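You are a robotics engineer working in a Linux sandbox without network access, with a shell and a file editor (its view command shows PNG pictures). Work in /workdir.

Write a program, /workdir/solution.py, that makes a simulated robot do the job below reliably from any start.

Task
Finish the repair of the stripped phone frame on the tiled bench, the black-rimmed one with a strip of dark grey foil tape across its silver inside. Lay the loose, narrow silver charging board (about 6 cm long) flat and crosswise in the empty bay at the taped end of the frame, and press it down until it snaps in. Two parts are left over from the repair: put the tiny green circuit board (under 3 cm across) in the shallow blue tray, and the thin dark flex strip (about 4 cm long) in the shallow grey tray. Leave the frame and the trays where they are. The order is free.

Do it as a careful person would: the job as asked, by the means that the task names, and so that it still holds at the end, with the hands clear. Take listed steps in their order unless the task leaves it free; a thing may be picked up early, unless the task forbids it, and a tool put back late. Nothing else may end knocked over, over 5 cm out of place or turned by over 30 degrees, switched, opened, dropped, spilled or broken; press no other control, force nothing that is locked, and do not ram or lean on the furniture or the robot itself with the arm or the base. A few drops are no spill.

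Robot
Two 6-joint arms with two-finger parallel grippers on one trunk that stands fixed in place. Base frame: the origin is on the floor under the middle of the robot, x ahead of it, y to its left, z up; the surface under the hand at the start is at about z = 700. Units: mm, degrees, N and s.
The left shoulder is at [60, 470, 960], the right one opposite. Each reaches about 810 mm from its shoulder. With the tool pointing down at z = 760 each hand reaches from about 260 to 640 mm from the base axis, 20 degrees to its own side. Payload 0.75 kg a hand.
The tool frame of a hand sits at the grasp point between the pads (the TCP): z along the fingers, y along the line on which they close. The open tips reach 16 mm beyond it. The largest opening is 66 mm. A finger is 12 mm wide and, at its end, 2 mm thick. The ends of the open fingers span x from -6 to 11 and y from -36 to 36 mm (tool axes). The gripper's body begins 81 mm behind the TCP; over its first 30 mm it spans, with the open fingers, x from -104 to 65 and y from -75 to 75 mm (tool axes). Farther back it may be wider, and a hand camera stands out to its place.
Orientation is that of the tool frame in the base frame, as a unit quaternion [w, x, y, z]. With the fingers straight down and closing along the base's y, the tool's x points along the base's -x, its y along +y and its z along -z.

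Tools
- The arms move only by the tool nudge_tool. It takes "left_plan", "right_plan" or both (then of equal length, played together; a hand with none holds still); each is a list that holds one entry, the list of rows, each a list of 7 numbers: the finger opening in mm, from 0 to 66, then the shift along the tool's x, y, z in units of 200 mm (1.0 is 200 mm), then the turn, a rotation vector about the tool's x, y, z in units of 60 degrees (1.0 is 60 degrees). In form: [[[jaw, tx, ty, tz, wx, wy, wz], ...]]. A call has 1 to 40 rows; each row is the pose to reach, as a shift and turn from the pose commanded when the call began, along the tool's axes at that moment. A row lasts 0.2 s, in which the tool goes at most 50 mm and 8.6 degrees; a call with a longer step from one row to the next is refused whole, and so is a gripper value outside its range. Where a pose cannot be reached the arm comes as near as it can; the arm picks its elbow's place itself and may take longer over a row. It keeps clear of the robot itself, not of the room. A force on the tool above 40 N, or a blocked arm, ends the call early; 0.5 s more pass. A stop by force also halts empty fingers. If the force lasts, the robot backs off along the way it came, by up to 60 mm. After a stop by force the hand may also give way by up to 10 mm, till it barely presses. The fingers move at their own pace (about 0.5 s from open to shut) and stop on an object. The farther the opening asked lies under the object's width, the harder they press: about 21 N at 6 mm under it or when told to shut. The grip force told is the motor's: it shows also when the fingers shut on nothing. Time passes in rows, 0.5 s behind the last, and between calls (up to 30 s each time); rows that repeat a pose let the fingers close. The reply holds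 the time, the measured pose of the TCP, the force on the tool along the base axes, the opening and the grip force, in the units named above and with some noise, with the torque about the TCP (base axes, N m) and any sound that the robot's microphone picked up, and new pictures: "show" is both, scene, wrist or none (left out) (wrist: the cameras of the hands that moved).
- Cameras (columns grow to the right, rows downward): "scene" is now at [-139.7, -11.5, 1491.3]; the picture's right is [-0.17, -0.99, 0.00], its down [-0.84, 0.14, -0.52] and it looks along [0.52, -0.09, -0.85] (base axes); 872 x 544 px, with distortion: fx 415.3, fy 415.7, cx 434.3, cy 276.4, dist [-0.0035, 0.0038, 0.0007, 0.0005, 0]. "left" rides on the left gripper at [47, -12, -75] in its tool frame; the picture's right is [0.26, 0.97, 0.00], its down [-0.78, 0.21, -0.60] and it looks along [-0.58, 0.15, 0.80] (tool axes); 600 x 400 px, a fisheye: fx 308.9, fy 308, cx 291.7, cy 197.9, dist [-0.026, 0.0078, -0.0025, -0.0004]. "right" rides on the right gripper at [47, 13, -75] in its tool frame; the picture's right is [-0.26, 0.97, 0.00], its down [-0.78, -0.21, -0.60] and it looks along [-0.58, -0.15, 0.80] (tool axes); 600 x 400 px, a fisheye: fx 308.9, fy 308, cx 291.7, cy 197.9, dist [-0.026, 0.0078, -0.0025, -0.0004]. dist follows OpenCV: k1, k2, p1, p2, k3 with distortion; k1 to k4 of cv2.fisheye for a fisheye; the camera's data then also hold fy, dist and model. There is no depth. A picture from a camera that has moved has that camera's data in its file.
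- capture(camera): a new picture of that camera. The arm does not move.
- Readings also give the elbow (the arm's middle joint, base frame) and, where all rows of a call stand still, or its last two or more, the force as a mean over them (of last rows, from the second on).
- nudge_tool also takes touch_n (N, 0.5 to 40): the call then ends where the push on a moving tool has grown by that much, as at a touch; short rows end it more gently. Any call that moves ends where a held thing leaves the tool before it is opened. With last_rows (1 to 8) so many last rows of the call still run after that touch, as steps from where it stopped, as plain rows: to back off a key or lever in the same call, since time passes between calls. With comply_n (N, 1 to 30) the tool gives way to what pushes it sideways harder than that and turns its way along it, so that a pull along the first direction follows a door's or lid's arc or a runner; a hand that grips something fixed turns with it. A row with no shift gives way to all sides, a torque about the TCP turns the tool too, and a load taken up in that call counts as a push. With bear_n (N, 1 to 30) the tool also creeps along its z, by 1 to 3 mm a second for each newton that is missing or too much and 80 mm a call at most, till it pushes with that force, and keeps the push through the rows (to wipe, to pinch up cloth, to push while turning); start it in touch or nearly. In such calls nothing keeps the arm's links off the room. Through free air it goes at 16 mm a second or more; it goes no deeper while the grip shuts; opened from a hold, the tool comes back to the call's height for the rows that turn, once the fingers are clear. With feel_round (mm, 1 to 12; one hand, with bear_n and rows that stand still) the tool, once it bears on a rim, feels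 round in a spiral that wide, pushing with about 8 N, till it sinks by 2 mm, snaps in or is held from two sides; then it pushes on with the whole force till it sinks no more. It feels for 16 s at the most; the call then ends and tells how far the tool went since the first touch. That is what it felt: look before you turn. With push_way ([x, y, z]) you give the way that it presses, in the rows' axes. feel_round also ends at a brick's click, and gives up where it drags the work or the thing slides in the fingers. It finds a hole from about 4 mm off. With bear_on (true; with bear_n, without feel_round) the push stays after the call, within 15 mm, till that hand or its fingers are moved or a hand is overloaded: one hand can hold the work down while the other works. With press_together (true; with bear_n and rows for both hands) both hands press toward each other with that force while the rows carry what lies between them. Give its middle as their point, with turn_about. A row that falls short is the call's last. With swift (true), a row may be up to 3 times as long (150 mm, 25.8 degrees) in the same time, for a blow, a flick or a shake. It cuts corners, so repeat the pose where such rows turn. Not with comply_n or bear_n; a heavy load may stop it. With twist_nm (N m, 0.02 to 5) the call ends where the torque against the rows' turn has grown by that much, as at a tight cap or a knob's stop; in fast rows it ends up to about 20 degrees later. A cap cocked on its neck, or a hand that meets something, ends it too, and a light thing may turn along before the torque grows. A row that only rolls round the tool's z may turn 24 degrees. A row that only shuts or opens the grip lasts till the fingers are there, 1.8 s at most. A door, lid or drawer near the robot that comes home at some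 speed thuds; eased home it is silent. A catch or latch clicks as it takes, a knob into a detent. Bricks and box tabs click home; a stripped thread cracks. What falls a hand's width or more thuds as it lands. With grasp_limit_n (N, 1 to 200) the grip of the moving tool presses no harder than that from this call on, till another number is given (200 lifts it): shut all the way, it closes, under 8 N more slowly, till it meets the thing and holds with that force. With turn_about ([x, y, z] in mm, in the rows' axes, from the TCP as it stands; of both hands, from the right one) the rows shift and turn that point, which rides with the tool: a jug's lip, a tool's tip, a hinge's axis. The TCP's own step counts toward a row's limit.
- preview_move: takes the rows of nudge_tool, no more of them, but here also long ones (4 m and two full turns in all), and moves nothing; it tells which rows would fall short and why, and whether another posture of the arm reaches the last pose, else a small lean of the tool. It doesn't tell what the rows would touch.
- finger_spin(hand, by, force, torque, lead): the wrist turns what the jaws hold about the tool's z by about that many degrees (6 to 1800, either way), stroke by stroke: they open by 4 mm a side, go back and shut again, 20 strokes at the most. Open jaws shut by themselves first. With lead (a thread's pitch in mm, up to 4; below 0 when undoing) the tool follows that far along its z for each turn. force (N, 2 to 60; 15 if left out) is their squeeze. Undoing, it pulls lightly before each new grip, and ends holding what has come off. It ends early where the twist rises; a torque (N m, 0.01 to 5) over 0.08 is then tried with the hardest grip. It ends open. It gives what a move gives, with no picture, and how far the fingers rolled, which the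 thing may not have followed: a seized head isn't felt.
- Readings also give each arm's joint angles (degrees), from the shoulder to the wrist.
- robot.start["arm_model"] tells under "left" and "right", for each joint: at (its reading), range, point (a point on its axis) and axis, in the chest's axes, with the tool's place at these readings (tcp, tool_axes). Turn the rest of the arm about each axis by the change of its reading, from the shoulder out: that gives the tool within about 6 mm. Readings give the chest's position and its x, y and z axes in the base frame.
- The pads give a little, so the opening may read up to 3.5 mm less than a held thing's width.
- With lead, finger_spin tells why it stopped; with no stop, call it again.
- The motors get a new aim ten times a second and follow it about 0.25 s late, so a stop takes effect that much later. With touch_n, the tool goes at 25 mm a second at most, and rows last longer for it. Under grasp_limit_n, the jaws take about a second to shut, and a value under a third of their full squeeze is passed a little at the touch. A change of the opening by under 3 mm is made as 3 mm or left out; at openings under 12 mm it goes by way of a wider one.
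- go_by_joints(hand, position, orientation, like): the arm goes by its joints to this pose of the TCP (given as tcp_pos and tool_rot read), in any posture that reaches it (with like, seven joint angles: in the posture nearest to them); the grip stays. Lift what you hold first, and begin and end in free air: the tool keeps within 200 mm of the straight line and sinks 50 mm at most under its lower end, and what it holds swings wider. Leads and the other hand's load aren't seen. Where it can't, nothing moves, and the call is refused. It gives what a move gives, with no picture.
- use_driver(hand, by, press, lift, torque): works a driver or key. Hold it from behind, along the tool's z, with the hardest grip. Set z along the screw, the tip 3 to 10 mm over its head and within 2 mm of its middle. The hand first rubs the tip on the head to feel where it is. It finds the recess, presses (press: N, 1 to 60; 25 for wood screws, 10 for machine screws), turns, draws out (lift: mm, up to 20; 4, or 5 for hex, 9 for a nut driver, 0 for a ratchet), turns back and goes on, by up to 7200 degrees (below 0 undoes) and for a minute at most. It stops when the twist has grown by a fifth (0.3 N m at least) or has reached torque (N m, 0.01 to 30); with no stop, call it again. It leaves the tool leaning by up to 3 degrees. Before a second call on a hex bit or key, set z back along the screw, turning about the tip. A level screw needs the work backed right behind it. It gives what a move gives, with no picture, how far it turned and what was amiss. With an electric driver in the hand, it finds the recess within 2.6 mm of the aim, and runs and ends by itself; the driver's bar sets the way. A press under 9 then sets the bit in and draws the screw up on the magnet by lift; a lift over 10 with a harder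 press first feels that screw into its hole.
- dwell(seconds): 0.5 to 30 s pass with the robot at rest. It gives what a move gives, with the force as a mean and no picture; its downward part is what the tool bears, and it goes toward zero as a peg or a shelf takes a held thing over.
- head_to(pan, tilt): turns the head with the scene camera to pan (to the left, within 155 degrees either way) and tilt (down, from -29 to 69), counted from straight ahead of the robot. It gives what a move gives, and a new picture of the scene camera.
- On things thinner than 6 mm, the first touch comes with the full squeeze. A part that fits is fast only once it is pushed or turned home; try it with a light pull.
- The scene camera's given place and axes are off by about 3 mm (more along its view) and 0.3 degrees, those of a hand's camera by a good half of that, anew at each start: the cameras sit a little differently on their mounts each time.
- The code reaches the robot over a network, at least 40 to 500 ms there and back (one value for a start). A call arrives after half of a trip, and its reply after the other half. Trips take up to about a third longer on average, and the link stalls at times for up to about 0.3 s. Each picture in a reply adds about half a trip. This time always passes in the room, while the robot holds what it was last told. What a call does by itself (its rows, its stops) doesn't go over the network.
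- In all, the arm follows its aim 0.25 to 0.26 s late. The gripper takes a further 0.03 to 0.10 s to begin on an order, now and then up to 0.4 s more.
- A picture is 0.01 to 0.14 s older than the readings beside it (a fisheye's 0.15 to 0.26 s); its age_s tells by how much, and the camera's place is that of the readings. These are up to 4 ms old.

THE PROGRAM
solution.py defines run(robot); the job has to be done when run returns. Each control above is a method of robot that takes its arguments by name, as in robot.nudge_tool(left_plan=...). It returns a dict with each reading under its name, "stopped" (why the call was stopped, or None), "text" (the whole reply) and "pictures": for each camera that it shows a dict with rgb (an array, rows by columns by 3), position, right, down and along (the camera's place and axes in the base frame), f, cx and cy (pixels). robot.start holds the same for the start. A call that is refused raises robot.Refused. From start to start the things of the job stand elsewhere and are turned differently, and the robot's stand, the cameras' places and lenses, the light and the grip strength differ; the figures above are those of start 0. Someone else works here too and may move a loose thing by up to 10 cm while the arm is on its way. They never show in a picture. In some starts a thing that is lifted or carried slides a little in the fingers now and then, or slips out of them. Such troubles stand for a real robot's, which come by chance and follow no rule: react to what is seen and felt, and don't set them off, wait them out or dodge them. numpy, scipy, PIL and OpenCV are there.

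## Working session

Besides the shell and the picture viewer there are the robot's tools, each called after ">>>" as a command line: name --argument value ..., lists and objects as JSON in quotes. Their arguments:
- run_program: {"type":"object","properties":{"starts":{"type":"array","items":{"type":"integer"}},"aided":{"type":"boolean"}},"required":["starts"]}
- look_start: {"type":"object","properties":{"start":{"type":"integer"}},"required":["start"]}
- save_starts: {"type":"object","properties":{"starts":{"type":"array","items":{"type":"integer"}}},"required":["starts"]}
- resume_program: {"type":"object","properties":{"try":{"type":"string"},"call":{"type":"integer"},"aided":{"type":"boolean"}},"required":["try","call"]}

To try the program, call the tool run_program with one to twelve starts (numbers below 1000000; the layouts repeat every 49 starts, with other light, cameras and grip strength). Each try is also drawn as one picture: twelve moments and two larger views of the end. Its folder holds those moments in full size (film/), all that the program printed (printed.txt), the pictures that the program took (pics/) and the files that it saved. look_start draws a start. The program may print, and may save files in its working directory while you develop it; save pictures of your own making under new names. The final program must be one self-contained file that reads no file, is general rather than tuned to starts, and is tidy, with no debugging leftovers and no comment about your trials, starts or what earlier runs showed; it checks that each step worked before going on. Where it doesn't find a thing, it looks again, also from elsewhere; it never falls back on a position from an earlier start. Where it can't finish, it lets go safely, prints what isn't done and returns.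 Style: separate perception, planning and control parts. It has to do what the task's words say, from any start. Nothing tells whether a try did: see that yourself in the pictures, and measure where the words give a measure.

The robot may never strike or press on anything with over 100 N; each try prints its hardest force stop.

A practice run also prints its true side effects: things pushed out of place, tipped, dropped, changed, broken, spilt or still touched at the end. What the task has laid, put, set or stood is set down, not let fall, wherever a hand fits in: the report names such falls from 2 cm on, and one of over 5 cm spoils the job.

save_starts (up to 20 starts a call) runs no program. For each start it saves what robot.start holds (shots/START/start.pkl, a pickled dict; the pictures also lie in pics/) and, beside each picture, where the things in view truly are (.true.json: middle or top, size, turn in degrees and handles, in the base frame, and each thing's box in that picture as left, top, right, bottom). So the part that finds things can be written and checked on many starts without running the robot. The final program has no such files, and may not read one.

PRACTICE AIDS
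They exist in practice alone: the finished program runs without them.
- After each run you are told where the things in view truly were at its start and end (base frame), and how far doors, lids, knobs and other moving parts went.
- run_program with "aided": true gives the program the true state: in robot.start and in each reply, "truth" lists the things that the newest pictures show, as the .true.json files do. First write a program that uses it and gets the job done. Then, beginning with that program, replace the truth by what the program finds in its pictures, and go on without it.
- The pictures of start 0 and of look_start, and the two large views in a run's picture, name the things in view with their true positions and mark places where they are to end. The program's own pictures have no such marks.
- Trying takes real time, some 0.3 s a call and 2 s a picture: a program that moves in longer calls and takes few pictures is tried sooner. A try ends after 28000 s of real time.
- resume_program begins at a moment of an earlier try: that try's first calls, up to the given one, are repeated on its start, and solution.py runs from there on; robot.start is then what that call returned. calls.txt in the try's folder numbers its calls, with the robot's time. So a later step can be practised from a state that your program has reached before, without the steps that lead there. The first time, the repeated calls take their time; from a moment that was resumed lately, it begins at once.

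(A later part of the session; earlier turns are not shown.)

View /tmp/v.png

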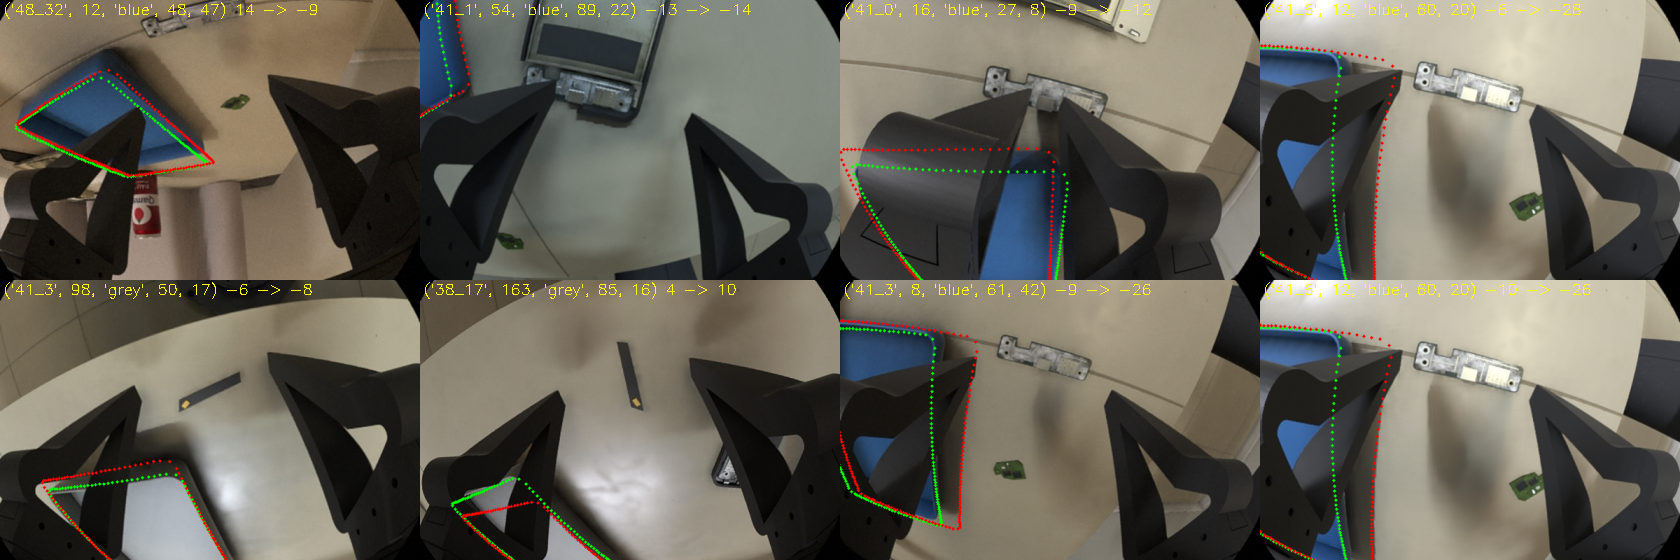

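```bash
cd /workdir && ls && wc -l src/*.py && grep -n "def locate_tray" -A70 src/c_percept.py
```

```text
__pycache__
build.sh
dev
pics
runs
shots
solution.py
src
src_v1
src_v2
src_v3
src_v4
start0
tab.py
    63 src/a_head.py
   190 src/b_shapes.py
   532 src/c_percept.py
   117 src/d_kin.py
   413 src/e_plan.py
   198 src/f_control.py
   524 src/g_job.py
  2037 total
435:def locate_tray(picture, known):
436-    """A tray's place next to the known one, set right by its rim and its base as far as a hand's picture shows them."""
437-    colours = cv2.GaussianBlur(np.log(picture.rgb + 10.0), (0, 0), 0.8)
438-    field = colours.mean(2) + 2j * (colours[..., 2] - colours[..., 0])   # brightness and hue
439-    field[picture.hidden > 0] = np.nan
440-    eye = known.local(picture.eye)
441-    points, ways = TRAY_WALLS.edges(eye)
442-    across, weights = 1.2 * np.cross(ways, UP), (150 / np.linalg.norm(points - eye, axis=1)) ** 2
443-    shifts = np.array(list(product(range(-24, 25, 2), range(-24, 25, 2), (0,))))
444-    top, best = 8.0, known
445-    for angle in (-4, -2, 0, 2, 4):
446-        sides = [known.origin + shifts[:, None] + side @ yawed(known.yaw + angle).T for side in (points - across, points + across)]
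447-        inner, outer = (map_coordinates(field, picture.pixels(side).T[::-1], order=0, cval=np.nan) for side in sides)
448-        scores = weights @ np.nan_to_num(np.log1p(np.abs(inner - outer) / 0.2) - 0.5)
449-        scores -= (shifts ** 2).sum(1) / 60 + (angle / 3) ** 2
450-        if scores.max() > top:
451-            top, best = scores.max(), Place(known.shape, *(known.origin + shifts[scores.argmax()])[:2], known.yaw + angle)
452-    return best
453-
454-
455-class BoardInHand:
456-    """The charging board's pose in the fingers, followed by sight as it may slide there.
457-
458-    It may also hang rolled about its length. That is left so, for it falls flat when it is let go.
459-    """
460-
461-    def __init__(self, place, tip, rot):
462-        self.rot, self.origin, self.roll = rot.T @ yawed(place.yaw), rot.T @ (place.origin - tip), 0.0
463-
464-    def pose(self, tip, rot):
465-        return rot @ self.rot, tip + rot @ self.origin
466-
467-    def hand_pose(self, place, height):
468-        """The pose of the hand that holds the board's lower edge level, so high over a place."""
469-        rot, hang = yawed(place.yaw) @ self.rot.T, np.abs(BOARD.outline @ rolled(self.roll)[2, :2]).max()
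470-        return place.origin + (height + hang) * UP - rot @ self.origin, rot
471-
472-    def follow(self, eye, picture):
473-        """Take in a picture, and tell whether the board shows in it. Its height and slope show less well and count less."""
474-        facing, at = self.pose(*eye.true_pose(picture.read_tip, picture.read_rot))
475-        shifts, best = sorted(product(range(-4, 5, 2), range(-4, 5, 2), (0,)), key=np.linalg.norm), None
476-        for shift, roll in product(shifts, (self.roll, 0, -12, 12, -24, 24)):
477-            fit = BoardFit(picture, BOARD_FACE, facing @ rolled(roll), at + facing @ shift, 1.0)
478-            if fit.seen > 0.3 and fit.matched > (best.matched + 0.05 if best else 0.5):
479-                best = fit
480-                if fit.matched > 0.75:
481-                    break
482-        if best:
483-            best.mask()
484-            yaw, slope, self.roll = Rotation.from_matrix(facing.T @ best.rot).as_euler("ZYX", degrees=True)
485-            self.origin = self.origin + self.rot @ ((best.origin - at) @ facing * [1.0, 1.0, 0.4])
486-            self.rot = self.rot @ turn([0.0, 0.4 * slope, yaw])
487-            trace("roll", self.roll, best.seen, best.matched)
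488-        return best is not None
489-
490-
491-def survey(picture):
492-    """The likely places of each thing in a picture of the head camera, best first."""
493-    likely = {}
494-    for shape in (*LARGE, GREEN, STRIP, BOARD):
495-        sign = SIGNS[shape]
496-        found = candidates(picture, shape, WORK_MIDDLE, WORK_RADIUS, sign.far_step, 3 if shape in LARGE else 12)
497-        taken = [places[0] for other, places in likely.items() if places and other in LARGE]
498-        trace("survey", [(round(a, 2), round(p.x), round(p.y)) for a, p in found[:5]])
499-        likely[shape] = [place for likeness, place in found
500-                         if likeness > sign.far_likeness and WORK_X[0] < place.x < WORK_X[1]
501-                         and all(other.clearance(place.origin) > 0 for other in taken)
502-                         and (shape in LARGE or lies_free(picture, place))][:3]
503-    return likely
504-
505-
```

```bash
cd /workdir && cat dev/t53.py && cat build.sh && cat dev/main.py
```

```text
from t51 import *
import sol,time
rng=np.random.default_rng(0); ims=[]; lab=[]; n=0
for rep in range(2):
  for k,p,tip,T in get():
    if k[3]>=90: continue
    e=np.clip(rng.normal(0,9,2),-22,22); K=Place(T.shape,T.x+e[0],T.y+e[1],T.yaw+rng.normal(0,1.5))
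    Q=sol.locate_tray(p,K); err=Q.clearance(tip)-T.clearance(tip); n+=1
    if Q is not K and abs(err)>8:
        im=p.rgb[:,:,::-1].copy()
        for pl,col in ((T,(0,255,0)),(Q,(0,0,255))):
            for q in p.pixels(np.c_[RIM.spots,RIM.top]@yawed(pl.yaw).T+pl.origin): cv2.circle(im,tuple(q.round().astype(int).tolist()),2,col,-1)
        ims.append(im); lab.append(f'{k} {K.clearance(tip)-T.clearance(tip):.0f} -> {err:.0f}')
print(n,lab); mont(ims[:8],'/tmp/v.png',4,0.7,lab[:8])
#!/bin/sh
cd /workdir; cat src/[a-g]_*.py dev/dbg.py $1 > solution.py; python3 -m py_compile solution.py
def run(robot):
    robot=Spy(robot)
    try: work(robot)
    finally: dump()
```

```bash
cd /workdir && cat src/a_head.py src/b_shapes.py
```

```text
"""Finish the phone repair: snap the charging board into the frame and sort the two left-over parts.

Units are mm, degrees and N. Places are in the base frame, with the bench as a level plane.
The file has five parts: geometry, shapes, perception, planning and control; the job comes last.
"""
from contextlib import suppress
from copy import copy
from dataclasses import dataclass, replace
from itertools import permutations, product
from typing import NamedTuple

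import cv2
import numpy as np
from scipy.ndimage import correlate1d, map_coordinates
from scipy.spatial.transform import Rotation

BENCH_Z = 700.0
TIP = np.array([3.8, 0.0, 16.0])   # middle between the fingers' ends, in the tool frame
TIP_HALF = 4.9                     # half the length of a finger's end along the tool's x
UP = np.array([0.0, 0.0, 1.0])


# ------------------------------------------------------------------ geometry

def turn(vector):
    """Rotation matrix of a rotation vector in degrees."""
    return cv2.Rodrigues(np.radians(np.asarray(vector, float)))[0]


def turn_vector(rot):
    return Rotation.from_matrix(rot).as_rotvec(degrees=True)


def yawed(angle):
    return turn([0.0, 0.0, angle])


def rolled(angle):
    return turn([angle, 0.0, 0.0])


def yaw_of(rot):
    return np.degrees(np.arctan2(rot[1, 0], rot[0, 0]))


def heading(angle):
    return yawed(angle)[:, 0]


def wrap(angle, period=360.0):
    return (angle + period / 2) % period - period / 2


def hand_rotation(yaw, lean=0.0):
    """Fingers down, closing across the heading yaw; lean tips them forward along that heading."""
    return yawed(yaw) @ turn([0.0, -lean, 0.0]) @ np.diag([-1.0, 1.0, -1.0])


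def tip_drop(lean):
    """How far the lowest corner of a leaning finger lies under the middle of its end."""
    return TIP_HALF * abs(np.sin(np.radians(lean)))


# ------------------------------------------------------------------ shapes

class Shape:
    """What a thing looks like from above, in its own frame.

    paint lists polygons with their colours as shares of the bench's colour, the outline first.
    edges lists straight edges as (start, end, foot, top), each with the darker side on its left:
    an upright wall that shows its foot to a camera on its bright side and its top to any other.
    """

    def __init__(self, name, height, paint, edges=(), spacing=1.0, period=360.0, thing=None):
        self.name, self.height, self.paint, self.period = name, height, paint, period
        self.thing = thing or self   # the thing as it mostly looks, if this is another look of it
        self.outline = np.array(paint[0][0], float)
        self.radius = np.linalg.norm(self.outline, axis=1).max()
        rows = []
        for start, end, foot, top in edges:
            start, end = np.array(start, float), np.array(end, float)
            length = np.linalg.norm(end - start)
            count = max(1, round(length / spacing))
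            for part in (np.arange(count) + 0.8) / (count + 0.6):
                rows.append([*(start + part * (end - start)), *((end - start) / length), foot, top])
        rows = np.array(rows).reshape(-1, 6)
        self.spots, self.ways, self.foot, self.top = rows[:, :2], rows[:, 2:4], rows[:, 4], rows[:, 5]

    def corners(self):
        return np.array([(x, y, z) for x, y in self.outline for z in (0.0, self.height)])

    def drawing(self, yaw, step, half, ground):
        """The thing turned by yaw on a plain ground, and the cells that it covers."""
        size = 2 * half + 1
        colours, cover = np.full((4 * size, 4 * size, 3), ground, np.float32), np.zeros((4 * size, 4 * size), np.float32)
        for corners, colour in self.paint:
            cells = 4 * (np.array(corners) @ yawed(yaw)[:2, :2].T / step + half) + 1.5
            cv2.fillPoly(colours, [np.round(16 * cells).astype(np.int32)], colour, shift=4)
            cv2.fillPoly(cover, [np.round(16 * cells).astype(np.int32)], 1.0, shift=4)
        return [cv2.resize(image, (size, size), interpolation=cv2.INTER_AREA) for image in (colours, cover)]

    def edges(self, eye):
        """Points on the edges as an eye in the thing's frame sees them, and their directions."""
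        to_eye = eye[:2] - self.spots
        outside = to_eye[:, 0] * self.ways[:, 1] - to_eye[:, 1] * self.ways[:, 0] > 0
        points = np.column_stack([self.spots, np.where(outside, self.foot, self.top)])
        return points, np.column_stack([self.ways, np.zeros(len(points))])


def ring(corners, foot, top):
    """The edges of a dark polygon whose corners run anticlockwise."""
    return [(a, b, foot, top) for a, b in zip(corners, corners[1:] + corners[:1])]


def box(x0, x1, y0, y1):
    return [(x0, y0), (x1, y0), (x1, y1), (x0, y1)]


def disc(x, y, radius):
    return [(x + radius * np.cos(angle), y + radius * np.sin(angle)) for angle in np.arange(6) * np.pi / 3]


def rounded(half_x, half_y, cut):
    x, y = half_x - cut, half_y - cut
    return [(-x, -half_y), (x, -half_y), (half_x, -y), (half_x, y), (x, half_y), (-x, half_y), (-half_x, y), (-half_x, -y)]


def mirrored(corners):
    return [(x, -y) for x, y in corners[::-1]]


def notched(inset):
    """The charging board's outline, drawn so far inside its edge."""
    corners = rounded(31.1 - inset, 8.05 - inset, 1.8)
    notch = [(11.5 - inset, inset - 8.05), (11.5 - inset, inset - 2.6), (20 + inset, inset - 2.6), (20 + inset, inset - 8.05)]
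    return corners[:1] + notch + corners[1:]


BENCH, DARK = (1.0, 1.0, 1.0), (0.33, 0.34, 0.38)
STRIP_OUTLINE = [(-21.56, -3.16), (18.26, -3.0), (20.15, 2.36), (-17.64, 3.2)]
STRIP_PAD = [(-18.4, -0.1), (-13.7, 1.9), (-12.6, -1.1), (-17.2, -3.0)]
STRIP_EDGES, STRIP_BACK_EDGES = ring(STRIP_OUTLINE, 0.0, 1.3), ring(mirrored(STRIP_OUTLINE), 0.0, 1.3)
GREEN_LABEL = box(-6.6, -3.0, 2.6, 5.5)[::-1]
GREEN_OUTLINE = [(-14.61, 1.89), (-14.42, -4.93), (-8.87, -4.36), (-7.63, -9.61), (1.27, -12.67),
                 (12.34, -12.76), (12.34, 4.94), (8.93, 10.2), (-10.28, 9.47)]
BOARD_HOLES = [disc(-25.0, 3.0, 1.1), disc(24.9, 3.05, 1.1), disc(25.8, -3.4, 1.1)]
BOARD_EDGES = [((-28, -8.1), (11.6, -8.1)), ((11.6, -8.1), (11.6, -2.8)), ((11.6, -2.8), (20.2, -2.8)),
               ((20.2, -2.8), (20.2, -8.1)), ((20.2, -8.1), (28, -8.1)), ((31.05, -5.5), (31.05, 5.5)),
               ((28, 8.1), (6, 8.1)), ((-6, 8.1), (-28, 8.1)), ((-31.05, 5.5), (-31.05, -5.5))]
PLATE_EDGES = [((10.3, -7.3), (-27, -7.3)), ((10.7, -2.5), (10.7, -6.5)), ((20.2, -2), (11.6, -2)), ((27.5, -7.25), (22, -7.25)),
               ((30, 4.5), (30, -4.5)), ((14, 7.2), (27.5, 7.2)), ((-27, 7.2), (-6, 7.2)), ((-30.2, -4.5), (-30.2, 4.5))]
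CONNECTOR_EDGES = [((6.2, 7), (6.2, 5.5)), ((6.6, 5.3), (12.3, 5.3))]
HOLE_EDGES = [edge for hole in BOARD_HOLES for edge in ring(hole, 2.5, 2.5)]
TAPE = box(-47.0, -29.0, -28.0, 28.0)
TAPE_EDGES, BAY_EDGE = ring(TAPE, 1.45, 1.45), ((-54, 28), (-54, -28), 1.45, 1.45)
RIM_EDGES = [((-68, -36.2), (68, -36.2), 0.0, 4.6), ((75.2, -28), (75.2, 28), 0.0, 4.6),
             ((68, 36.2), (-52, 36.2), 0.0, 4.6), ((-75.2, -5), (-75.2, -28), 0.0, 4.6)]

STRIP = Shape("flex strip", 1.3, [(STRIP_OUTLINE, DARK), (STRIP_PAD, (1.0, 0.85, 0.5))],
              STRIP_EDGES + STRIP_EDGES[1::2] + ring(STRIP_PAD, 1.1, 1.1)[:2])
STRIP_BACK = Shape(STRIP.name, 1.3, [(mirrored(STRIP_OUTLINE), DARK)], STRIP_BACK_EDGES + STRIP_BACK_EDGES[1::2], thing=STRIP)
STRIP_ON_EDGE = Shape(STRIP.name, 5.8, [(box(-20, 20, -1.5, 1.5), DARK)], ring(box(-19.3, 19.3, -0.5, 0.5), 0.0, 5.8),
                      period=180.0, thing=STRIP)
GREEN = Shape("green board", 1.2,
              [(GREEN_OUTLINE, (0.4, 0.55, 0.35)), (box(-6.5, 0, -6.5, -1), DARK), (box(2, 9.5, -10, -2), DARK),
               (GREEN_LABEL, BENCH)], ring(GREEN_OUTLINE, 0.0, 1.2) + ring(GREEN_LABEL, 1.1, 1.1))
GREEN_BACK = Shape(GREEN.name, 1.2, [(mirrored(GREEN_OUTLINE), (0.4, 0.55, 0.35))], ring(mirrored(GREEN_OUTLINE), 0.0, 1.2), thing=GREEN)
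BOARD = Shape("charging board", 4.0,
              [(notched(0), (0.42, 0.45, 0.48)), (notched(0.9), (0.78, 0.83, 0.92)),
               (box(-22.5, -10, -3.7, 6.5), (1.0, 1.05, 1.15)), (box(-4.3, 4, 0.7, 7.7), (1.0, 1.05, 1.15)),
               (box(6, 12.7, 5, 8), DARK)] + [(hole, DARK) for hole in BOARD_HOLES],
              [(a, b, 0.0, 1.25) for a, b in BOARD_EDGES] + HOLE_EDGES, 1.2)
BOARD_FACE = Shape("charging board's face", 4.0, BOARD.paint, [(a, b, 1.1, 1.1) for a, b in PLATE_EDGES] + 2 * HOLE_EDGES, 1.2)
BOARD_MARKS = Shape("charging board's dark marks", 4.0, BOARD.paint,
                    [(a, b, 0.6, 1.2) for a, b in BOARD_EDGES + CONNECTOR_EDGES] + 4 * HOLE_EDGES, 1.2)
FRAME = Shape("phone frame", 4.6,
              [(rounded(75.2, 36.2, 4), DARK), (rounded(72.5, 33.5, 3), (0.95, 1.05, 1.1)),
               (box(-75.2, -52, -2, 36.2), (1.0, 1.05, 1.1)), (TAPE, DARK), (box(28, 72, -33, 33), (0.7, 0.77, 0.8))],
              2 * TAPE_EDGES + RIM_EDGES, 4.0)
# The metal between the tape and the bay may mirror the dark hand, and then looks like more of the tape.
FRAME_DARKENED = Shape(FRAME.name, 4.6, FRAME.paint, 2 * (TAPE_EDGES[:3] + [BAY_EDGE]) + RIM_EDGES, 4.0, thing=FRAME)
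BLUE_TRAY = Shape("blue tray", 24.0, [(rounded(97, 67, 6), (0.15, 0.35, 0.65)), (rounded(86, 56, 4), (0.3, 0.65, 1.25))],
                  period=180.0)
GREY_TRAY = Shape("grey tray", 24.0, [(rounded(97, 67, 6), (0.5, 0.55, 0.62)), (rounded(86, 56, 4), (0.95, 1.05, 1.3))],
                  period=180.0)
TRAY_WALLS = Shape("a tray's walls", 24.0, GREY_TRAY.paint,
                   ring(rounded(94.5, 64.5, 4), 24.0, 24.0) + ring(rounded(91.5, 61.5, 4), 1.0, 1.0), 4.0)
CAN = Shape("can, with a margin", 144.0, [(rounded(42, 42, 18), (0.8, 0.2, 0.2))])
STAND = Shape("robot's stand, with a margin", 142.0, [(box(-500, 184, -900, 900), DARK)])
LOOKS = {STRIP: (STRIP, STRIP_BACK, STRIP_ON_EDGE), GREEN: (GREEN, GREEN_BACK), FRAME: (FRAME, FRAME_DARKENED)}


class Fingers:
    """The outline of both fingertips at one opening, in the tool frame."""

    def __init__(self, gap):
        self.gap = gap

    def edges(self, eye):
        points, ways = [], []
        for side in (1, -1):
            y = self.gap / 2
            lines = [((8.7, y, 16), (-1.1, y, 16)), ((11.7, y + 8.4, 1), (8.7, y + 2.1, 16))]
            if abs(side * y - eye[1]) > 8:
                lines.append(((-1.1, y, 16), (-6.3, y + 1.4, 1)))
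            for start, end in np.array(lines) * [1, side, 1]:
                points.append(start + np.linspace(0.12, 0.88, 10)[:, None] * (end - start))
                ways.append(np.tile(side * (end - start) / np.linalg.norm(end - start), (10, 1)))
        return np.vstack(points), np.vstack(ways)

    def solids(self):
        """Corners of convex bodies that cover the fingers."""
        y = self.gap / 2
        blade = [(8.7, y, 16), (-1.1, y, 16), (8.7, y + 2.1, 16), (-1.1, y + 2.1, 16),
                 (19, y + 23, -34), (19, y + 2, -34), (-18.5, y + 4, -34), (-18.5, y + 23, -34)]
        root = [(x, y + out, z) for x in (-30, 21) for out in (2, 33) for z in (-36, -70)]
        return [np.array(body, float) * [1, side, 1] for body in (blade, root) for side in (1, -1)]


@dataclass
class Place:
    """Where a thing lies: its origin, its heading and the height of its underside."""
    shape: Shape
    x: float
    y: float
    yaw: float
    z: float = BENCH_Z

    @property
    def origin(self):
        return np.array([self.x, self.y, self.z])

    def point(self, x=0.0, y=0.0, z=0.0):
        return self.origin + yawed(self.yaw) @ [x, y, z]

    def local(self, points):
        return (np.asarray(points, float) - self.origin) @ yawed(self.yaw)

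    def clearance(self, points):
        """Level distance from points to the thing's bounding box; negative inside it."""
        low, high = self.shape.outline.min(0), self.shape.outline.max(0)
        local = self.local(points)[..., :2]
        over = np.maximum(low - local, local - high)
        return np.linalg.norm(np.maximum(over, 0), axis=-1) + np.minimum(over.max(-1), 0)


def distance(place, other):
    return np.hypot(place.x - other.x, place.y - other.y)


def is_near(place, other, reach, angle, period=360.0):
    return distance(place, other) < reach and abs(wrap(place.yaw - other.yaw, period)) < angle
```

```bash
cd /workdir && sed -n 1,434p src/c_percept.py; sed -n 504,540p src/c_percept.py
```

```text
# ------------------------------------------------------------------ perception

NOISE = 0.03   # contrast that the bare bench shows
WORK_MIDDLE, WORK_RADIUS, WORK_X = np.array([420.0, 0.0]), 460.0, (190.0, 680.0)


@dataclass(frozen=True)
class Sign:
    """How a thing is told: the grid step and least likeness for a hand camera and for the head camera, the least
    share of its edges that must match, and the least sum of that and its likeness where it was not known to lie."""
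    step: float
    likeness: float
    far_step: float
    far_likeness: float
    matched: float = 0.0
    evidence: float = 0.0


SIGNS = {STRIP: Sign(1.0, 0.5, 2.0, 0.55, 0.57, 1.48), GREEN: Sign(1.0, 0.45, 2.0, 0.5, 0.5, 1.13),
         BOARD: Sign(1.0, 0.38, 2.0, 0.3, 0.54, 1.2), FRAME: Sign(2.0, 0.35, 3.0, 0.5, 0.68),
         BLUE_TRAY: Sign(4.0, 0.35, 5.0, 0.45), GREY_TRAY: Sign(4.0, 0.35, 5.0, 0.4)}
REACHES = (6, 4, 3, 2, 1.5, 1.5)   # pixels within which an edge is sought, round by round
# A fit may settle on edges that run beside the right ones. These shifts and turns lead on from there.
NEAR_MISSES = {STRIP: list(product((-5, 0, 5), (0,), (0, 180))),
               FRAME: sorted(product(range(-10, 11, 2), range(-10, 11, 2), (0,)), key=np.linalg.norm)}
TILTS = [(roll, 0, 0) for roll in (0, -14, 14, -28, 28)] + [(0, -9, 0), (0, 9, 0)]   # of a board on the frame's rim
TRAYS = (BLUE_TRAY, GREY_TRAY)
LARGE = (*TRAYS, FRAME)


class Picture:
    """One camera picture with its lens model and the camera's pose as the robot tells it."""

    def __init__(self, data):
        self.rgb = np.asarray(data["rgb"])
        self.grey = cv2.GaussianBlur(self.rgb.astype(np.float32).mean(2), (0, 0), 0.7)
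        self.eye = np.array(data["position"], float)
        axes = np.array([data["right"], data["down"], data["along"]], float).T
        self.axes = Rotation.from_matrix(axes).as_matrix()
        self.focal = np.array([data["f"], data.get("fy", data["f"])])
        self.centre = np.array([data["cx"], data["cy"]])
        self.dist = np.array(data["dist"], float)
        self.fisheye = data["model"] == "fisheye"
        self.hidden = np.zeros(self.grey.shape, np.uint8)
        if self.fisheye:
            rows, cols = np.indices(self.grey.shape)
            self.hidden[np.hypot(cols - self.centre[0], rows - self.centre[1]) > 0.985 * self.focal[0]] = 1

    def lens(self, points):
        """Pixels of points given in the camera's own frame."""
        x, y, z, k = points[..., 0], points[..., 1], points[..., 2], self.dist
        if self.fisheye:
            radius = np.maximum(np.hypot(x, y), 1e-9)
            angle = np.arctan2(radius, z)
            gain = angle * np.polyval([*k[3::-1], 1.0], angle ** 2) / radius
            u, v = x * gain, y * gain
        else:
            x, y = x / np.maximum(z, 1.0), y / np.maximum(z, 1.0)
            square = x * x + y * y
            gain = np.polyval([k[4], k[1], k[0], 1.0], square)
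            u = x * gain + 2 * k[2] * x * y + k[3] * (square + 2 * x * x)
            v = y * gain + 2 * k[3] * x * y + k[2] * (square + 2 * y * y)
        return np.stack([u, v], -1) * self.focal + self.centre

    def pixels(self, points):
        return self.lens((np.asarray(points, float) - self.eye) @ self.axes)

    def shows(self, pixels):
        return map_coordinates(self.hidden, pixels.T[::-1], order=0, cval=1) == 0

    def hide(self, corners):
        """Mask a convex body whose corners are given in the camera's own frame."""
        parts = np.linspace(0, 1, 8)[:, None, None, None]
        wires = (corners[:, None] * parts + corners[None] * (1 - parts)).reshape(-1, 3)
        hull = cv2.convexHull(np.clip(self.lens(wires), -3000, 3000).round().astype(np.int32))
        cv2.fillConvexPoly(self.hidden, hull, 1)
        cv2.polylines(self.hidden, [hull], True, 1, 5)

    def inside(self, edge):
        """The same picture with all that lies beyond the bench's front edge masked."""
        masked = copy(self)
        masked.hidden = self.hidden.copy()
        for y in self.eye[1] + np.arange(-120, 120, 30):
            patch = np.array([(*corner, BENCH_Z) for corner in box(edge - 40, edge, y, y + 30)])
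            masked.hide((patch - self.eye) @ self.axes)
        return masked

    def top_view(self, middle, half, step, z):
        """The level plane at height z seen from above: colours, what is visible, and the grid's offsets."""
        offsets = np.arange(-int(half / step), int(half / step) + 1) * step
        xs, ys = np.meshgrid(middle[0] + offsets, middle[1] + offsets)
        at = self.pixels(np.dstack([xs, ys, np.full_like(xs, z)])).astype(np.float32)
        spread = np.linalg.norm(at[len(at) // 2, len(at) // 2] - at[len(at) // 2, len(at) // 2 + 1])
        colours = cv2.remap(cv2.GaussianBlur(self.rgb, (0, 0), 0.35 * spread), at, None, cv2.INTER_LINEAR)
        hidden = cv2.remap(self.hidden, at, None, cv2.INTER_NEAREST, borderValue=1)
        return colours, cv2.dilate(hidden, np.ones((3, 3), np.uint8)) == 0, offsets

    def colours(self, points):
        """Colours at those of the points that are visible."""
        at = self.pixels(points)
        at = at[self.shows(at)].round().astype(int)
        return self.rgb[at[:, 1], at[:, 0]].astype(float)


def find_steps(picture, pixels, normals, reach):
    """Along each normal, the offset and the height of the strongest step from dark to bright."""
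    offsets = np.arange(-reach - 1, reach + 1.01, 0.5)
    at = pixels[:, None] + offsets[None, :, None] * normals[:, None]
    profile = map_coordinates(picture.grey, [at[..., 1], at[..., 0]], order=1, mode="nearest")
    slope, offsets = profile[:, 2:] - profile[:, :-2], offsets[1:-1]
    best = np.argmax((slope * np.exp(-0.35 * (offsets / reach) ** 2))[:, 1:-1], 1) + 1
    before, peak, after = (slope[np.arange(len(best)), best + k] for k in (-1, 0, 1))
    shift = 0.5 * (before - after) / np.minimum(before - 2 * peak + after, -1e-6)
    return offsets[best] + 0.5 * np.clip(shift, -1, 1), np.where((peak >= before) & (peak >= after), peak, 0.0)


@dataclass
class Fit:
    values: np.ndarray
    covariance: np.ndarray
    seen: float      # share of the shape's edge points that the picture shows
    matched: float   # share of those that lie on an edge of the picture


class Sighting(NamedTuple):
    place: Place
    fit: Fit
    likeness: float

    def merit(self):
        """How well it is borne out; a thing is likelier to have its usual look."""
        shape = self.place.shape
        return self.fit.matched * min(self.fit.seen / 0.7, 1.0) * (1.0 if shape is shape.thing else 0.9) + 0.7 * self.likeness * (shape.thing is not FRAME)


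def fit_edges(picture, shape, pose, prior, covariance, reaches, start=None):
    """Adjust values, from start or from their Gaussian prior, until the shape's edges lie on those of the picture.

    pose(values) gives the shape's rotation and origin in the camera's frame.
    """
    values, stiffness = np.array(prior if start is None else start), np.linalg.inv(covariance)

    def project(trial, points):
        rot, origin = pose(trial)
        return picture.lens(points @ rot.T + origin)

    for reach in reaches:
        rot, origin = pose(values)
        points, ways = shape.edges(-rot.T @ origin)
        pixels = project(values, points)
        along = project(values, points + 0.1 * ways) - pixels
        normals = along[:, ::-1] * [-1, 1] / np.linalg.norm(along, axis=1, keepdims=True)
        offsets, heights = find_steps(picture, pixels, normals, reach)
        seen = picture.shows(pixels)
        used = seen & (heights > 2.5)
        found = pixels + offsets[:, None] * normals
        slopes = np.array([((project(values + 1e-3 * unit, points) - pixels) * normals).sum(1) / 1e-3
                           for unit in np.eye(len(values))]).T
        scale = max(0.35, reach / 4)
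        for _ in range(5):
            misses = ((project(values, points) - found) * normals).sum(1)
            weights = used / (1 + (misses / scale) ** 2) / (1.4 * scale) ** 2
            information = slopes.T @ (slopes * weights[:, None]) + stiffness
            values -= np.linalg.solve(information, slopes.T @ (weights * misses) + stiffness @ (values - prior))
    matched = (used & (np.abs(misses) < 0.7)).sum() / max(seen.sum(), 1)
    return Fit(values, np.linalg.inv(information), seen.mean(), matched)


def contrasts(colours, visible, reach):
    """Brightness and two hues of each cell against its surroundings, which takes out shade and glare."""
    mix = np.array([[1 / 3, 1 / 3, 1 / 3], [1.2, 0.0, -1.2], [-1.0, 2.0, -1.0]], np.float32)
    weight = visible.astype(np.float32)[..., None]
    values = cv2.GaussianBlur(np.log(colours + 0.08) @ mix.T, (0, 0), 0.6) * weight
    around = cv2.GaussianBlur(values, (0, 0), reach) / (cv2.GaussianBlur(weight, (0, 0), reach)[..., None] + 1e-3)
    return (values - around) * weight


def candidates(picture, shape, middle, radius, step, count, z=BENCH_Z, ground=BENCH):
    """The places within radius of middle that look most like the shape, as (likeness, place), best first."""
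    reach = max(0.12 * shape.radius / step, 2.0)
    half = int(shape.radius / step + 1.5 * reach) + 1
    yaws = np.linspace(0, shape.period, int(np.radians(shape.period) * shape.radius / (2 * step)) + 6, endpoint=False)
    colours, visible, offsets = picture.top_view(middle, radius + (half + 1) * step, step, z + 0.4 * shape.height)
    field = contrasts(colours.astype(np.float32) / 130, visible, reach)
    energy, scores = (field ** 2).sum(2) + NOISE ** 2, []
    for yaw in yaws:
        drawing, cover = shape.drawing(yaw, step, half, ground)
        zone = (cv2.GaussianBlur(cover, (0, 0), reach) > 0.06).astype(np.float32)
        pattern = contrasts(drawing, np.ones(cover.shape, bool), reach) * zone[..., None]
        pattern /= np.linalg.norm(pattern)
        shown = cv2.matchTemplate(visible.astype(np.float32), (pattern ** 2).sum(2), cv2.TM_CCORR) if picture.fisheye else 1.0
        scores.append(cv2.matchTemplate(field, pattern, cv2.TM_CCORR)
                      / np.sqrt(cv2.matchTemplate(energy, zone, cv2.TM_CCORR) * np.maximum(shown, 0.55)))
    scores, found = np.array(scores), []
    near = max(2, int(0.4 * shape.radius / step))
    for _ in range(count):
        k, row, col = np.unravel_index(scores.argmax(), scores.shape)
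        place = Place(shape, middle[0] + offsets[col + half], middle[1] + offsets[row + half], yaws[k], z)
        found.append((float(scores[k, row, col]), place))
        alike = np.abs(wrap(yaws - yaws[k], shape.period)) < 100
        scores[alike, max(0, row - near):row + near + 1, max(0, col - near):col + near + 1] = 0
    return found


def edge_candidates(picture, shape, middle, radius, count):
    """The poses within radius of middle in which a shape's edges best meet those of the picture.

    Each comes as (likeness, rotation, origin). The ground may be any, and the shape may lean on something.
    """
    step, found = 0.5, []
    half = int(shape.radius / step) + 3
    colours, visible, offsets = picture.top_view(middle, radius + (half + 1) * step, step, middle[2] + shape.top.mean())
    grey = cv2.GaussianBlur(np.log(colours.mean(2, dtype=np.float32) + 10), (0, 0), 1.0)
    slopes = np.dstack(np.gradient(grey)[::-1]) * visible[..., None]
    slopes /= np.linalg.norm(slopes, axis=2, keepdims=True) + 0.04
    slant = (middle - picture.eye)[:2] / (picture.eye - middle)[2]
    for yaw, tilt in product(range(0, 360, 2), TILTS):
        rot, pattern = yawed(yaw) @ turn(tilt), np.zeros((2 * half + 1, 2 * half + 1, 2), np.float32)
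        spots = shape.spots @ (rot[:2, :2] + np.outer(slant, rot[2, :2])).T
        cols, rows = np.clip(spots / step + half, 0, 2 * half).round().astype(int).T
        np.add.at(pattern, (rows, cols), (shape.ways[:, ::-1] * [1, -1]) @ yawed(yaw)[:2, :2].T / len(rows))
        scores = cv2.matchTemplate(slopes, pattern, cv2.TM_CCORR)
        row, col = np.unravel_index(scores.argmax(), scores.shape)
        found.append((scores[row, col], rot, middle + [offsets[col + half], offsets[row + half], 0.0]))
    distinct = []
    for likeness, rot, origin in sorted(found, key=lambda option: -option[0])[:60]:
        if all(np.linalg.norm(origin - at) > 2.5 or np.linalg.norm(turn_vector(rot @ other.T)) > 5 for _, other, at in distinct):
            distinct.append((likeness, rot, origin))
    trace("edge likeness", [(round(float(a), 2), round(p[0]), round(p[1]), round(yaw_of(r))) for a, r, p in distinct[:4]])
    return distinct[:count]


def find_bench_edge(picture, y, low, high):
    """The bench's front edge between two values of x: where it crosses y and its slant in degrees, or None.

    Narrow strips of the top view vote for each sharp step in them, and the straight line with most votes wins.
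    """
    step, middle = (picture.eye[2] - BENCH_Z) / 260, (low + high) / 2
    colours, visible, offsets = picture.top_view((middle, y), max(high - middle, 150 * step) + 12 * step, step, BENCH_Z)

    def strips(cells):
        return cells[:len(cells) // 8 * 8].reshape(-1, 8, *cells.shape[1:]).mean(1)

    seen = cv2.erode((strips(visible) == 1).astype(np.uint8), np.ones((1, 13), np.uint8)).astype(float)
    side = np.array([1.0, 1.0, 0.3, -0.2, -0.3, -0.27])
    sharp = (correlate1d(strips(np.log(colours + 12.0)), np.r_[-side[::-1], 0.0, side], axis=1) ** 2).sum(2)
    slants = np.arange(-12, 12.01, 0.2)
    cols = np.arange(len(offsets)) + np.outer(np.tan(np.radians(slants)), strips(offsets) / step)[..., None]
    rows = np.broadcast_to(np.arange(len(seen))[:, None], cols.shape)
    votes, voters = (map_coordinates(cells, [rows, cols], order=1).sum(1) for cells in (seen * sharp / (sharp + 0.0225), seen))
    scores = votes / (voters + 3) * (np.abs(offsets) <= high - middle)
    k, col = np.unravel_index(scores.argmax(), scores.shape)
    # Where the bench's front face shows, its lower edge makes a second line a little farther out.
    inner = scores[max(0, k - 4):k + 5].max(0) * (offsets > offsets[col] + 2.5) * (offsets < offsets[col] + 12)
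    crossing = middle + offsets[inner.argmax() if inner.max() > 0.8 * scores[k, col] else col]
    trace("edge", scores[k, col], middle + offsets[col], inner.max(), crossing, slants[k])
    return (crossing, slants[k]) if scores[k, col] > 0.5 else None


class HandEye:
    """A hand camera, and the running estimate of how far the hand truly lies from its readings.

    The error is a shift of the fingertips and a turn about them. Every thing that is seen lying
    on the level bench tells the tilt and the height of the hand, and so improves it.
    """

    def __init__(self, side, start):
        picture = Picture(start["pictures"][side])
        tcp, rot = tool_reading(start, side)
        self.side = side
        self.given_eye, self.mount_axes = rot.T @ (picture.eye - tcp), rot.T @ picture.axes
        self.mount_eye, self.calibration = self.given_eye, 0.5
        self.calibrate(picture, start[side + "_finger_gap"])
        self.error = np.zeros(6)
        self.covariance = np.diag(np.square([1.0, 1.0, 5.0, 3.0, 3.0, 3.0]))
        self.last_tip, self.last_rot = tcp, rot

    def calibrate(self, picture, gap):
        """Find the camera's true place on the hand from the wide open fingertips; the best picture counts."""
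        fit = fit_edges(picture, Fingers(gap), lambda values: (self.mount_axes.T, -self.mount_axes.T @ values),
                        self.given_eye, np.eye(3) * 16.0, (14, 9, 5, 3, 2, 2))
        if fit.matched > self.calibration:
            self.mount_eye, self.calibration = fit.values, fit.matched

    def true_pose(self, tip, rot, error=None):
        error = self.error if error is None else error
        return tip + error[:3], turn(error[3:]) @ rot

    def read_pose(self, tip, rot):
        return tip - self.error[:3], turn(self.error[3:]).T @ rot

    def picture(self, reply):
        """The hand's picture in a reply, with the fingers masked."""
        picture, gap = Picture(reply["pictures"][self.side]), reply[self.side + "_finger_gap"]
        if gap > 60 and self.calibration < 0.8:
            self.calibrate(picture, gap)
        picture.read_rot = picture.axes @ self.mount_axes.T
        picture.read_tip = np.array(reply[self.side + "_tcp_pos"]) + picture.read_rot @ TIP
        for body in Fingers(gap).solids():
            picture.hide((body - self.mount_eye) @ self.mount_axes)
        way = np.linalg.norm(picture.read_tip - self.last_tip) / 100 + np.linalg.norm(turn_vector(picture.read_rot @ self.last_rot.T)) / 15
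        self.last_tip, self.last_rot = picture.read_tip, picture.read_rot
        self.covariance = self.covariance + np.diag(
            np.square([0.05, 0.05, 0.5, 0.08, 0.08, 0.1]) + way * np.square([0.1, 0.1, 1.5, 0.6, 0.6, 0.3]))
        self.aim(picture)
        return picture

    def camera_pose(self, picture, error):
        tip, rot = self.true_pose(picture.read_tip, picture.read_rot, error)
        return tip + rot @ (self.mount_eye - TIP), rot @ self.mount_axes

    def aim(self, picture):
        picture.eye, picture.axes = self.camera_pose(picture, self.error)

    def fit(self, picture, guess, reaches, earlier=None):
        """Fit the hand's error, from where an earlier fit left it, and the place of a level thing; nothing is kept yet."""
        def pose(values):
            eye, axes = self.camera_pose(picture, values[:6])
            return axes.T @ yawed(values[8]), axes.T @ ([values[6], values[7], guess.z] - eye)

        covariance, prior = np.diag(np.square([0.0] * 6 + [8.0, 8.0, 6.0])), np.r_[self.error, guess.x, guess.y, guess.yaw]
        covariance[:6, :6] = self.covariance
        fit = fit_edges(picture, guess.shape, pose, prior, covariance, reaches, earlier and np.r_[earlier.values[:6], prior[6:]])
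        return Place(guess.shape, *fit.values[6:], guess.z), fit

    def keep(self, picture, fit):
        self.error, self.covariance = fit.values[:6], fit.covariance[:6, :6]
        self.aim(picture)

    def correct(self, index, change, doubt):
        """Take in a measurement, with so much doubt, by which one of the error's values should change."""
        gain = self.covariance[index] / (self.covariance[index, index] + doubt ** 2)
        self.error = self.error + gain * change
        self.covariance = self.covariance - np.outer(gain, self.covariance[index])

    def bench_edge(self, picture, low, high):
        """The x of the bench's front edge, or None. The edge runs along y, and so tells the hand's heading."""
        self.aim(picture)
        tip = self.true_pose(picture.read_tip, picture.read_rot)[0]
        line = find_bench_edge(picture, tip[1], low, high)
        if line is None:
            return None
        self.correct(5, line[1], 0.8)
        self.aim(picture)
        return tip[0] + (line[0] - tip[0]) * np.cos(np.radians(line[1]))

    def sightings(self, picture, known, found):
        """Fits of a thing from where it was known to lie and from the places (likeness, place) that look like it."""
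        def sighting(guess, reaches, earlier=None):
            place, fit = self.fit(picture, guess, reaches, earlier)
            likeness = max([likeness for likeness, other in found if is_near(place, other, 9, 15, 180)] + [SIGNS[thing].likeness])
            return Sighting(place, fit, likeness)

        thing, tried = known.shape.thing, []
        for wider in ((), (9, 6), (12, 9)) if thing in (BOARD, FRAME) else ((),):
            tried += [sighting(guess, wider + REACHES) for guess in [place for _, place in found] + [known]]
            best = max(tried, key=Sighting.merit)
            if best.fit.matched > 0.8:
                break
        for x, y, flip in NEAR_MISSES.get(thing, ()):
            guess = Place(known.shape, *best.place.point(x, y)[:2], best.place.yaw + flip, known.z)
            tried.append(sighting(guess, REACHES, best.fit))
            if thing is FRAME and tried[-1].fit.matched > 0.82:
                break
        return tried

    def locate(self, picture, known, radius, free, ground=BENCH):
        """Where a thing lies now, given where it was last seen; None if the picture does not show it.

        free(place) tells whether it can lie there. It may have fallen on another side.
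        """
        thing, tried = known.shape.thing, []
        sign = SIGNS[thing]
        for shape in LOOKS.get(thing, [thing]):
            found = candidates(picture, shape, known.origin, radius, sign.step, 4, known.z, ground)
            trace('likeness', shape.name, [(round(a, 2), round(p.x), round(p.y), round(p.yaw)) for a, p in found])
            found = [(likeness, place) for likeness, place in found if likeness > sign.likeness and free(place)]
            if not len(shape.spots):
                return found[0][1] if found else None
            tried += self.sightings(picture, replace(known, shape=shape), found)
            place, fit, likeness = max(tried, key=Sighting.merit)
            trace("locate", LOOKS.get(thing, [thing]).index(place.shape), place, "like", likeness, "seen", fit.seen, "matched", fit.matched, fit.values[2:5], np.sqrt(np.diag(fit.covariance))[2:5])
            if fit.matched > 0.77:
                break
        credible = is_near(place, known, 5, 5) or likeness + fit.matched > sign.evidence
        if credible and fit.matched > sign.matched and fit.seen > (0.3 if thing is FRAME else 0.4) and (thing is not BOARD or free(place)):
            self.keep(picture, fit)
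            return place
        self.covariance = self.covariance + np.diag(np.square([0.0, 0.0, 1.5, 0.8, 0.8, 0.0]))
        return None


class BoardFit:
    """The charging board's pose, fitted near a guess by one set of its edges.

    doubt tells how well its height and its tilt are known.
    """

    def __init__(self, picture, shape, rot, origin, doubt):
        def in_camera(values):
            return picture.axes.T @ rot @ turn(values[3:]), picture.axes.T @ (origin + rot @ values[:3] - picture.eye)

        self.picture, self.in_camera = picture, in_camera
        self.spread = np.diag(np.square([2.0, 2.0, 0.7 * doubt, 2.0 * doubt, 2.0 * doubt, 3.0]))
        fit = fit_edges(picture, shape, in_camera, np.zeros(6), self.spread, (4, 3, 2, 1.5, 1.5))
        self.values, self.seen, self.matched = fit.values, fit.seen, fit.matched
        self.rot, self.origin = rot @ turn(fit.values[3:]), origin + rot @ fit.values[:3]

    def merit(self, likeness, other):
        """How well the likeness of the guess, the fitted edges and another set of edges bear the pose out."""
        check = fit_edges(self.picture, other, self.in_camera, self.values, self.spread, (1.5,))
        trace("merit", likeness, self.matched, check.matched, self.seen)
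        return (likeness + self.matched + check.matched) * min(1.0, 0.55 + 0.6 * self.seen)

    def mask(self):
        self.picture.hide((BOARD.corners() @ self.rot.T + self.origin - self.picture.eye) @ self.picture.axes)


def locate_on_frame(picture, middle, radius):
    """Where the charging board lies on the frame or leans on it, within radius of middle; None if it does not show.

    It is sought by its bright face and then, as it may be turned from the light, by its dark marks.
    """
    top, best = 1.5, None
    for shape, other in permutations((BOARD_FACE, BOARD_MARKS)):
        if top < 1.75:
            for likeness, rot, origin in edge_candidates(picture, shape, np.r_[middle[:2], BENCH_Z + 3], radius, 12):
                fit = BoardFit(picture, shape, rot, origin, 2.5)
                if (merit := fit.merit(likeness, other)) > top:
                    top, best = merit, fit
    trace("track", top, best and (best.values, best.seen, best.matched))
    return best and Place(BOARD, *best.origin[:2], yaw_of(best.rot), max(best.origin[2], BENCH_Z + 1))




def lies_free(picture, place):
    """Whether the bright bench shows on most sides of a place."""
    around = np.array([place.origin + (place.shape.radius + 6) * heading(angle) for angle in range(0, 360, 15)])
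    colours, _, _ = picture.top_view(WORK_MIDDLE, 200, 10.0, BENCH_Z)
    brightness = picture.colours(around).mean(1)
    return (brightness > 0.5 * np.percentile(colours.mean(2), 70)).sum() > 0.7 * len(around)


def find_cans(picture):
    """The places of upright red cans in a picture of the head camera."""
    votes = []
    for height in np.linspace(-10, 110, 8):
        colours, visible, offsets = picture.top_view(WORK_MIDDLE, 620, 6.0, BENCH_Z + height)
        votes.append(visible & (colours[..., 0] > 1.8 * colours[..., 1:].max(2) + 5))
    score, cans = cv2.blur(np.mean(votes, 0), (7, 7)), []
    while score.max() > 0.35 and len(cans) < 3:
        row, col = np.unravel_index(score.argmax(), score.shape)
        cans.append(Place(CAN, WORK_MIDDLE[0] + offsets[col], WORK_MIDDLE[1] + offsets[row], 0.0))
        cv2.circle(score, (int(col), int(row)), 25, 0.0, -1)
    return cans


def tool_reading(reply, side):
    w, x, y, z = reply[side + "_tool_rot"]
    return np.array(reply[side + "_tcp_pos"], float), Rotation.from_quat([x, y, z, w]).as_matrix()
```

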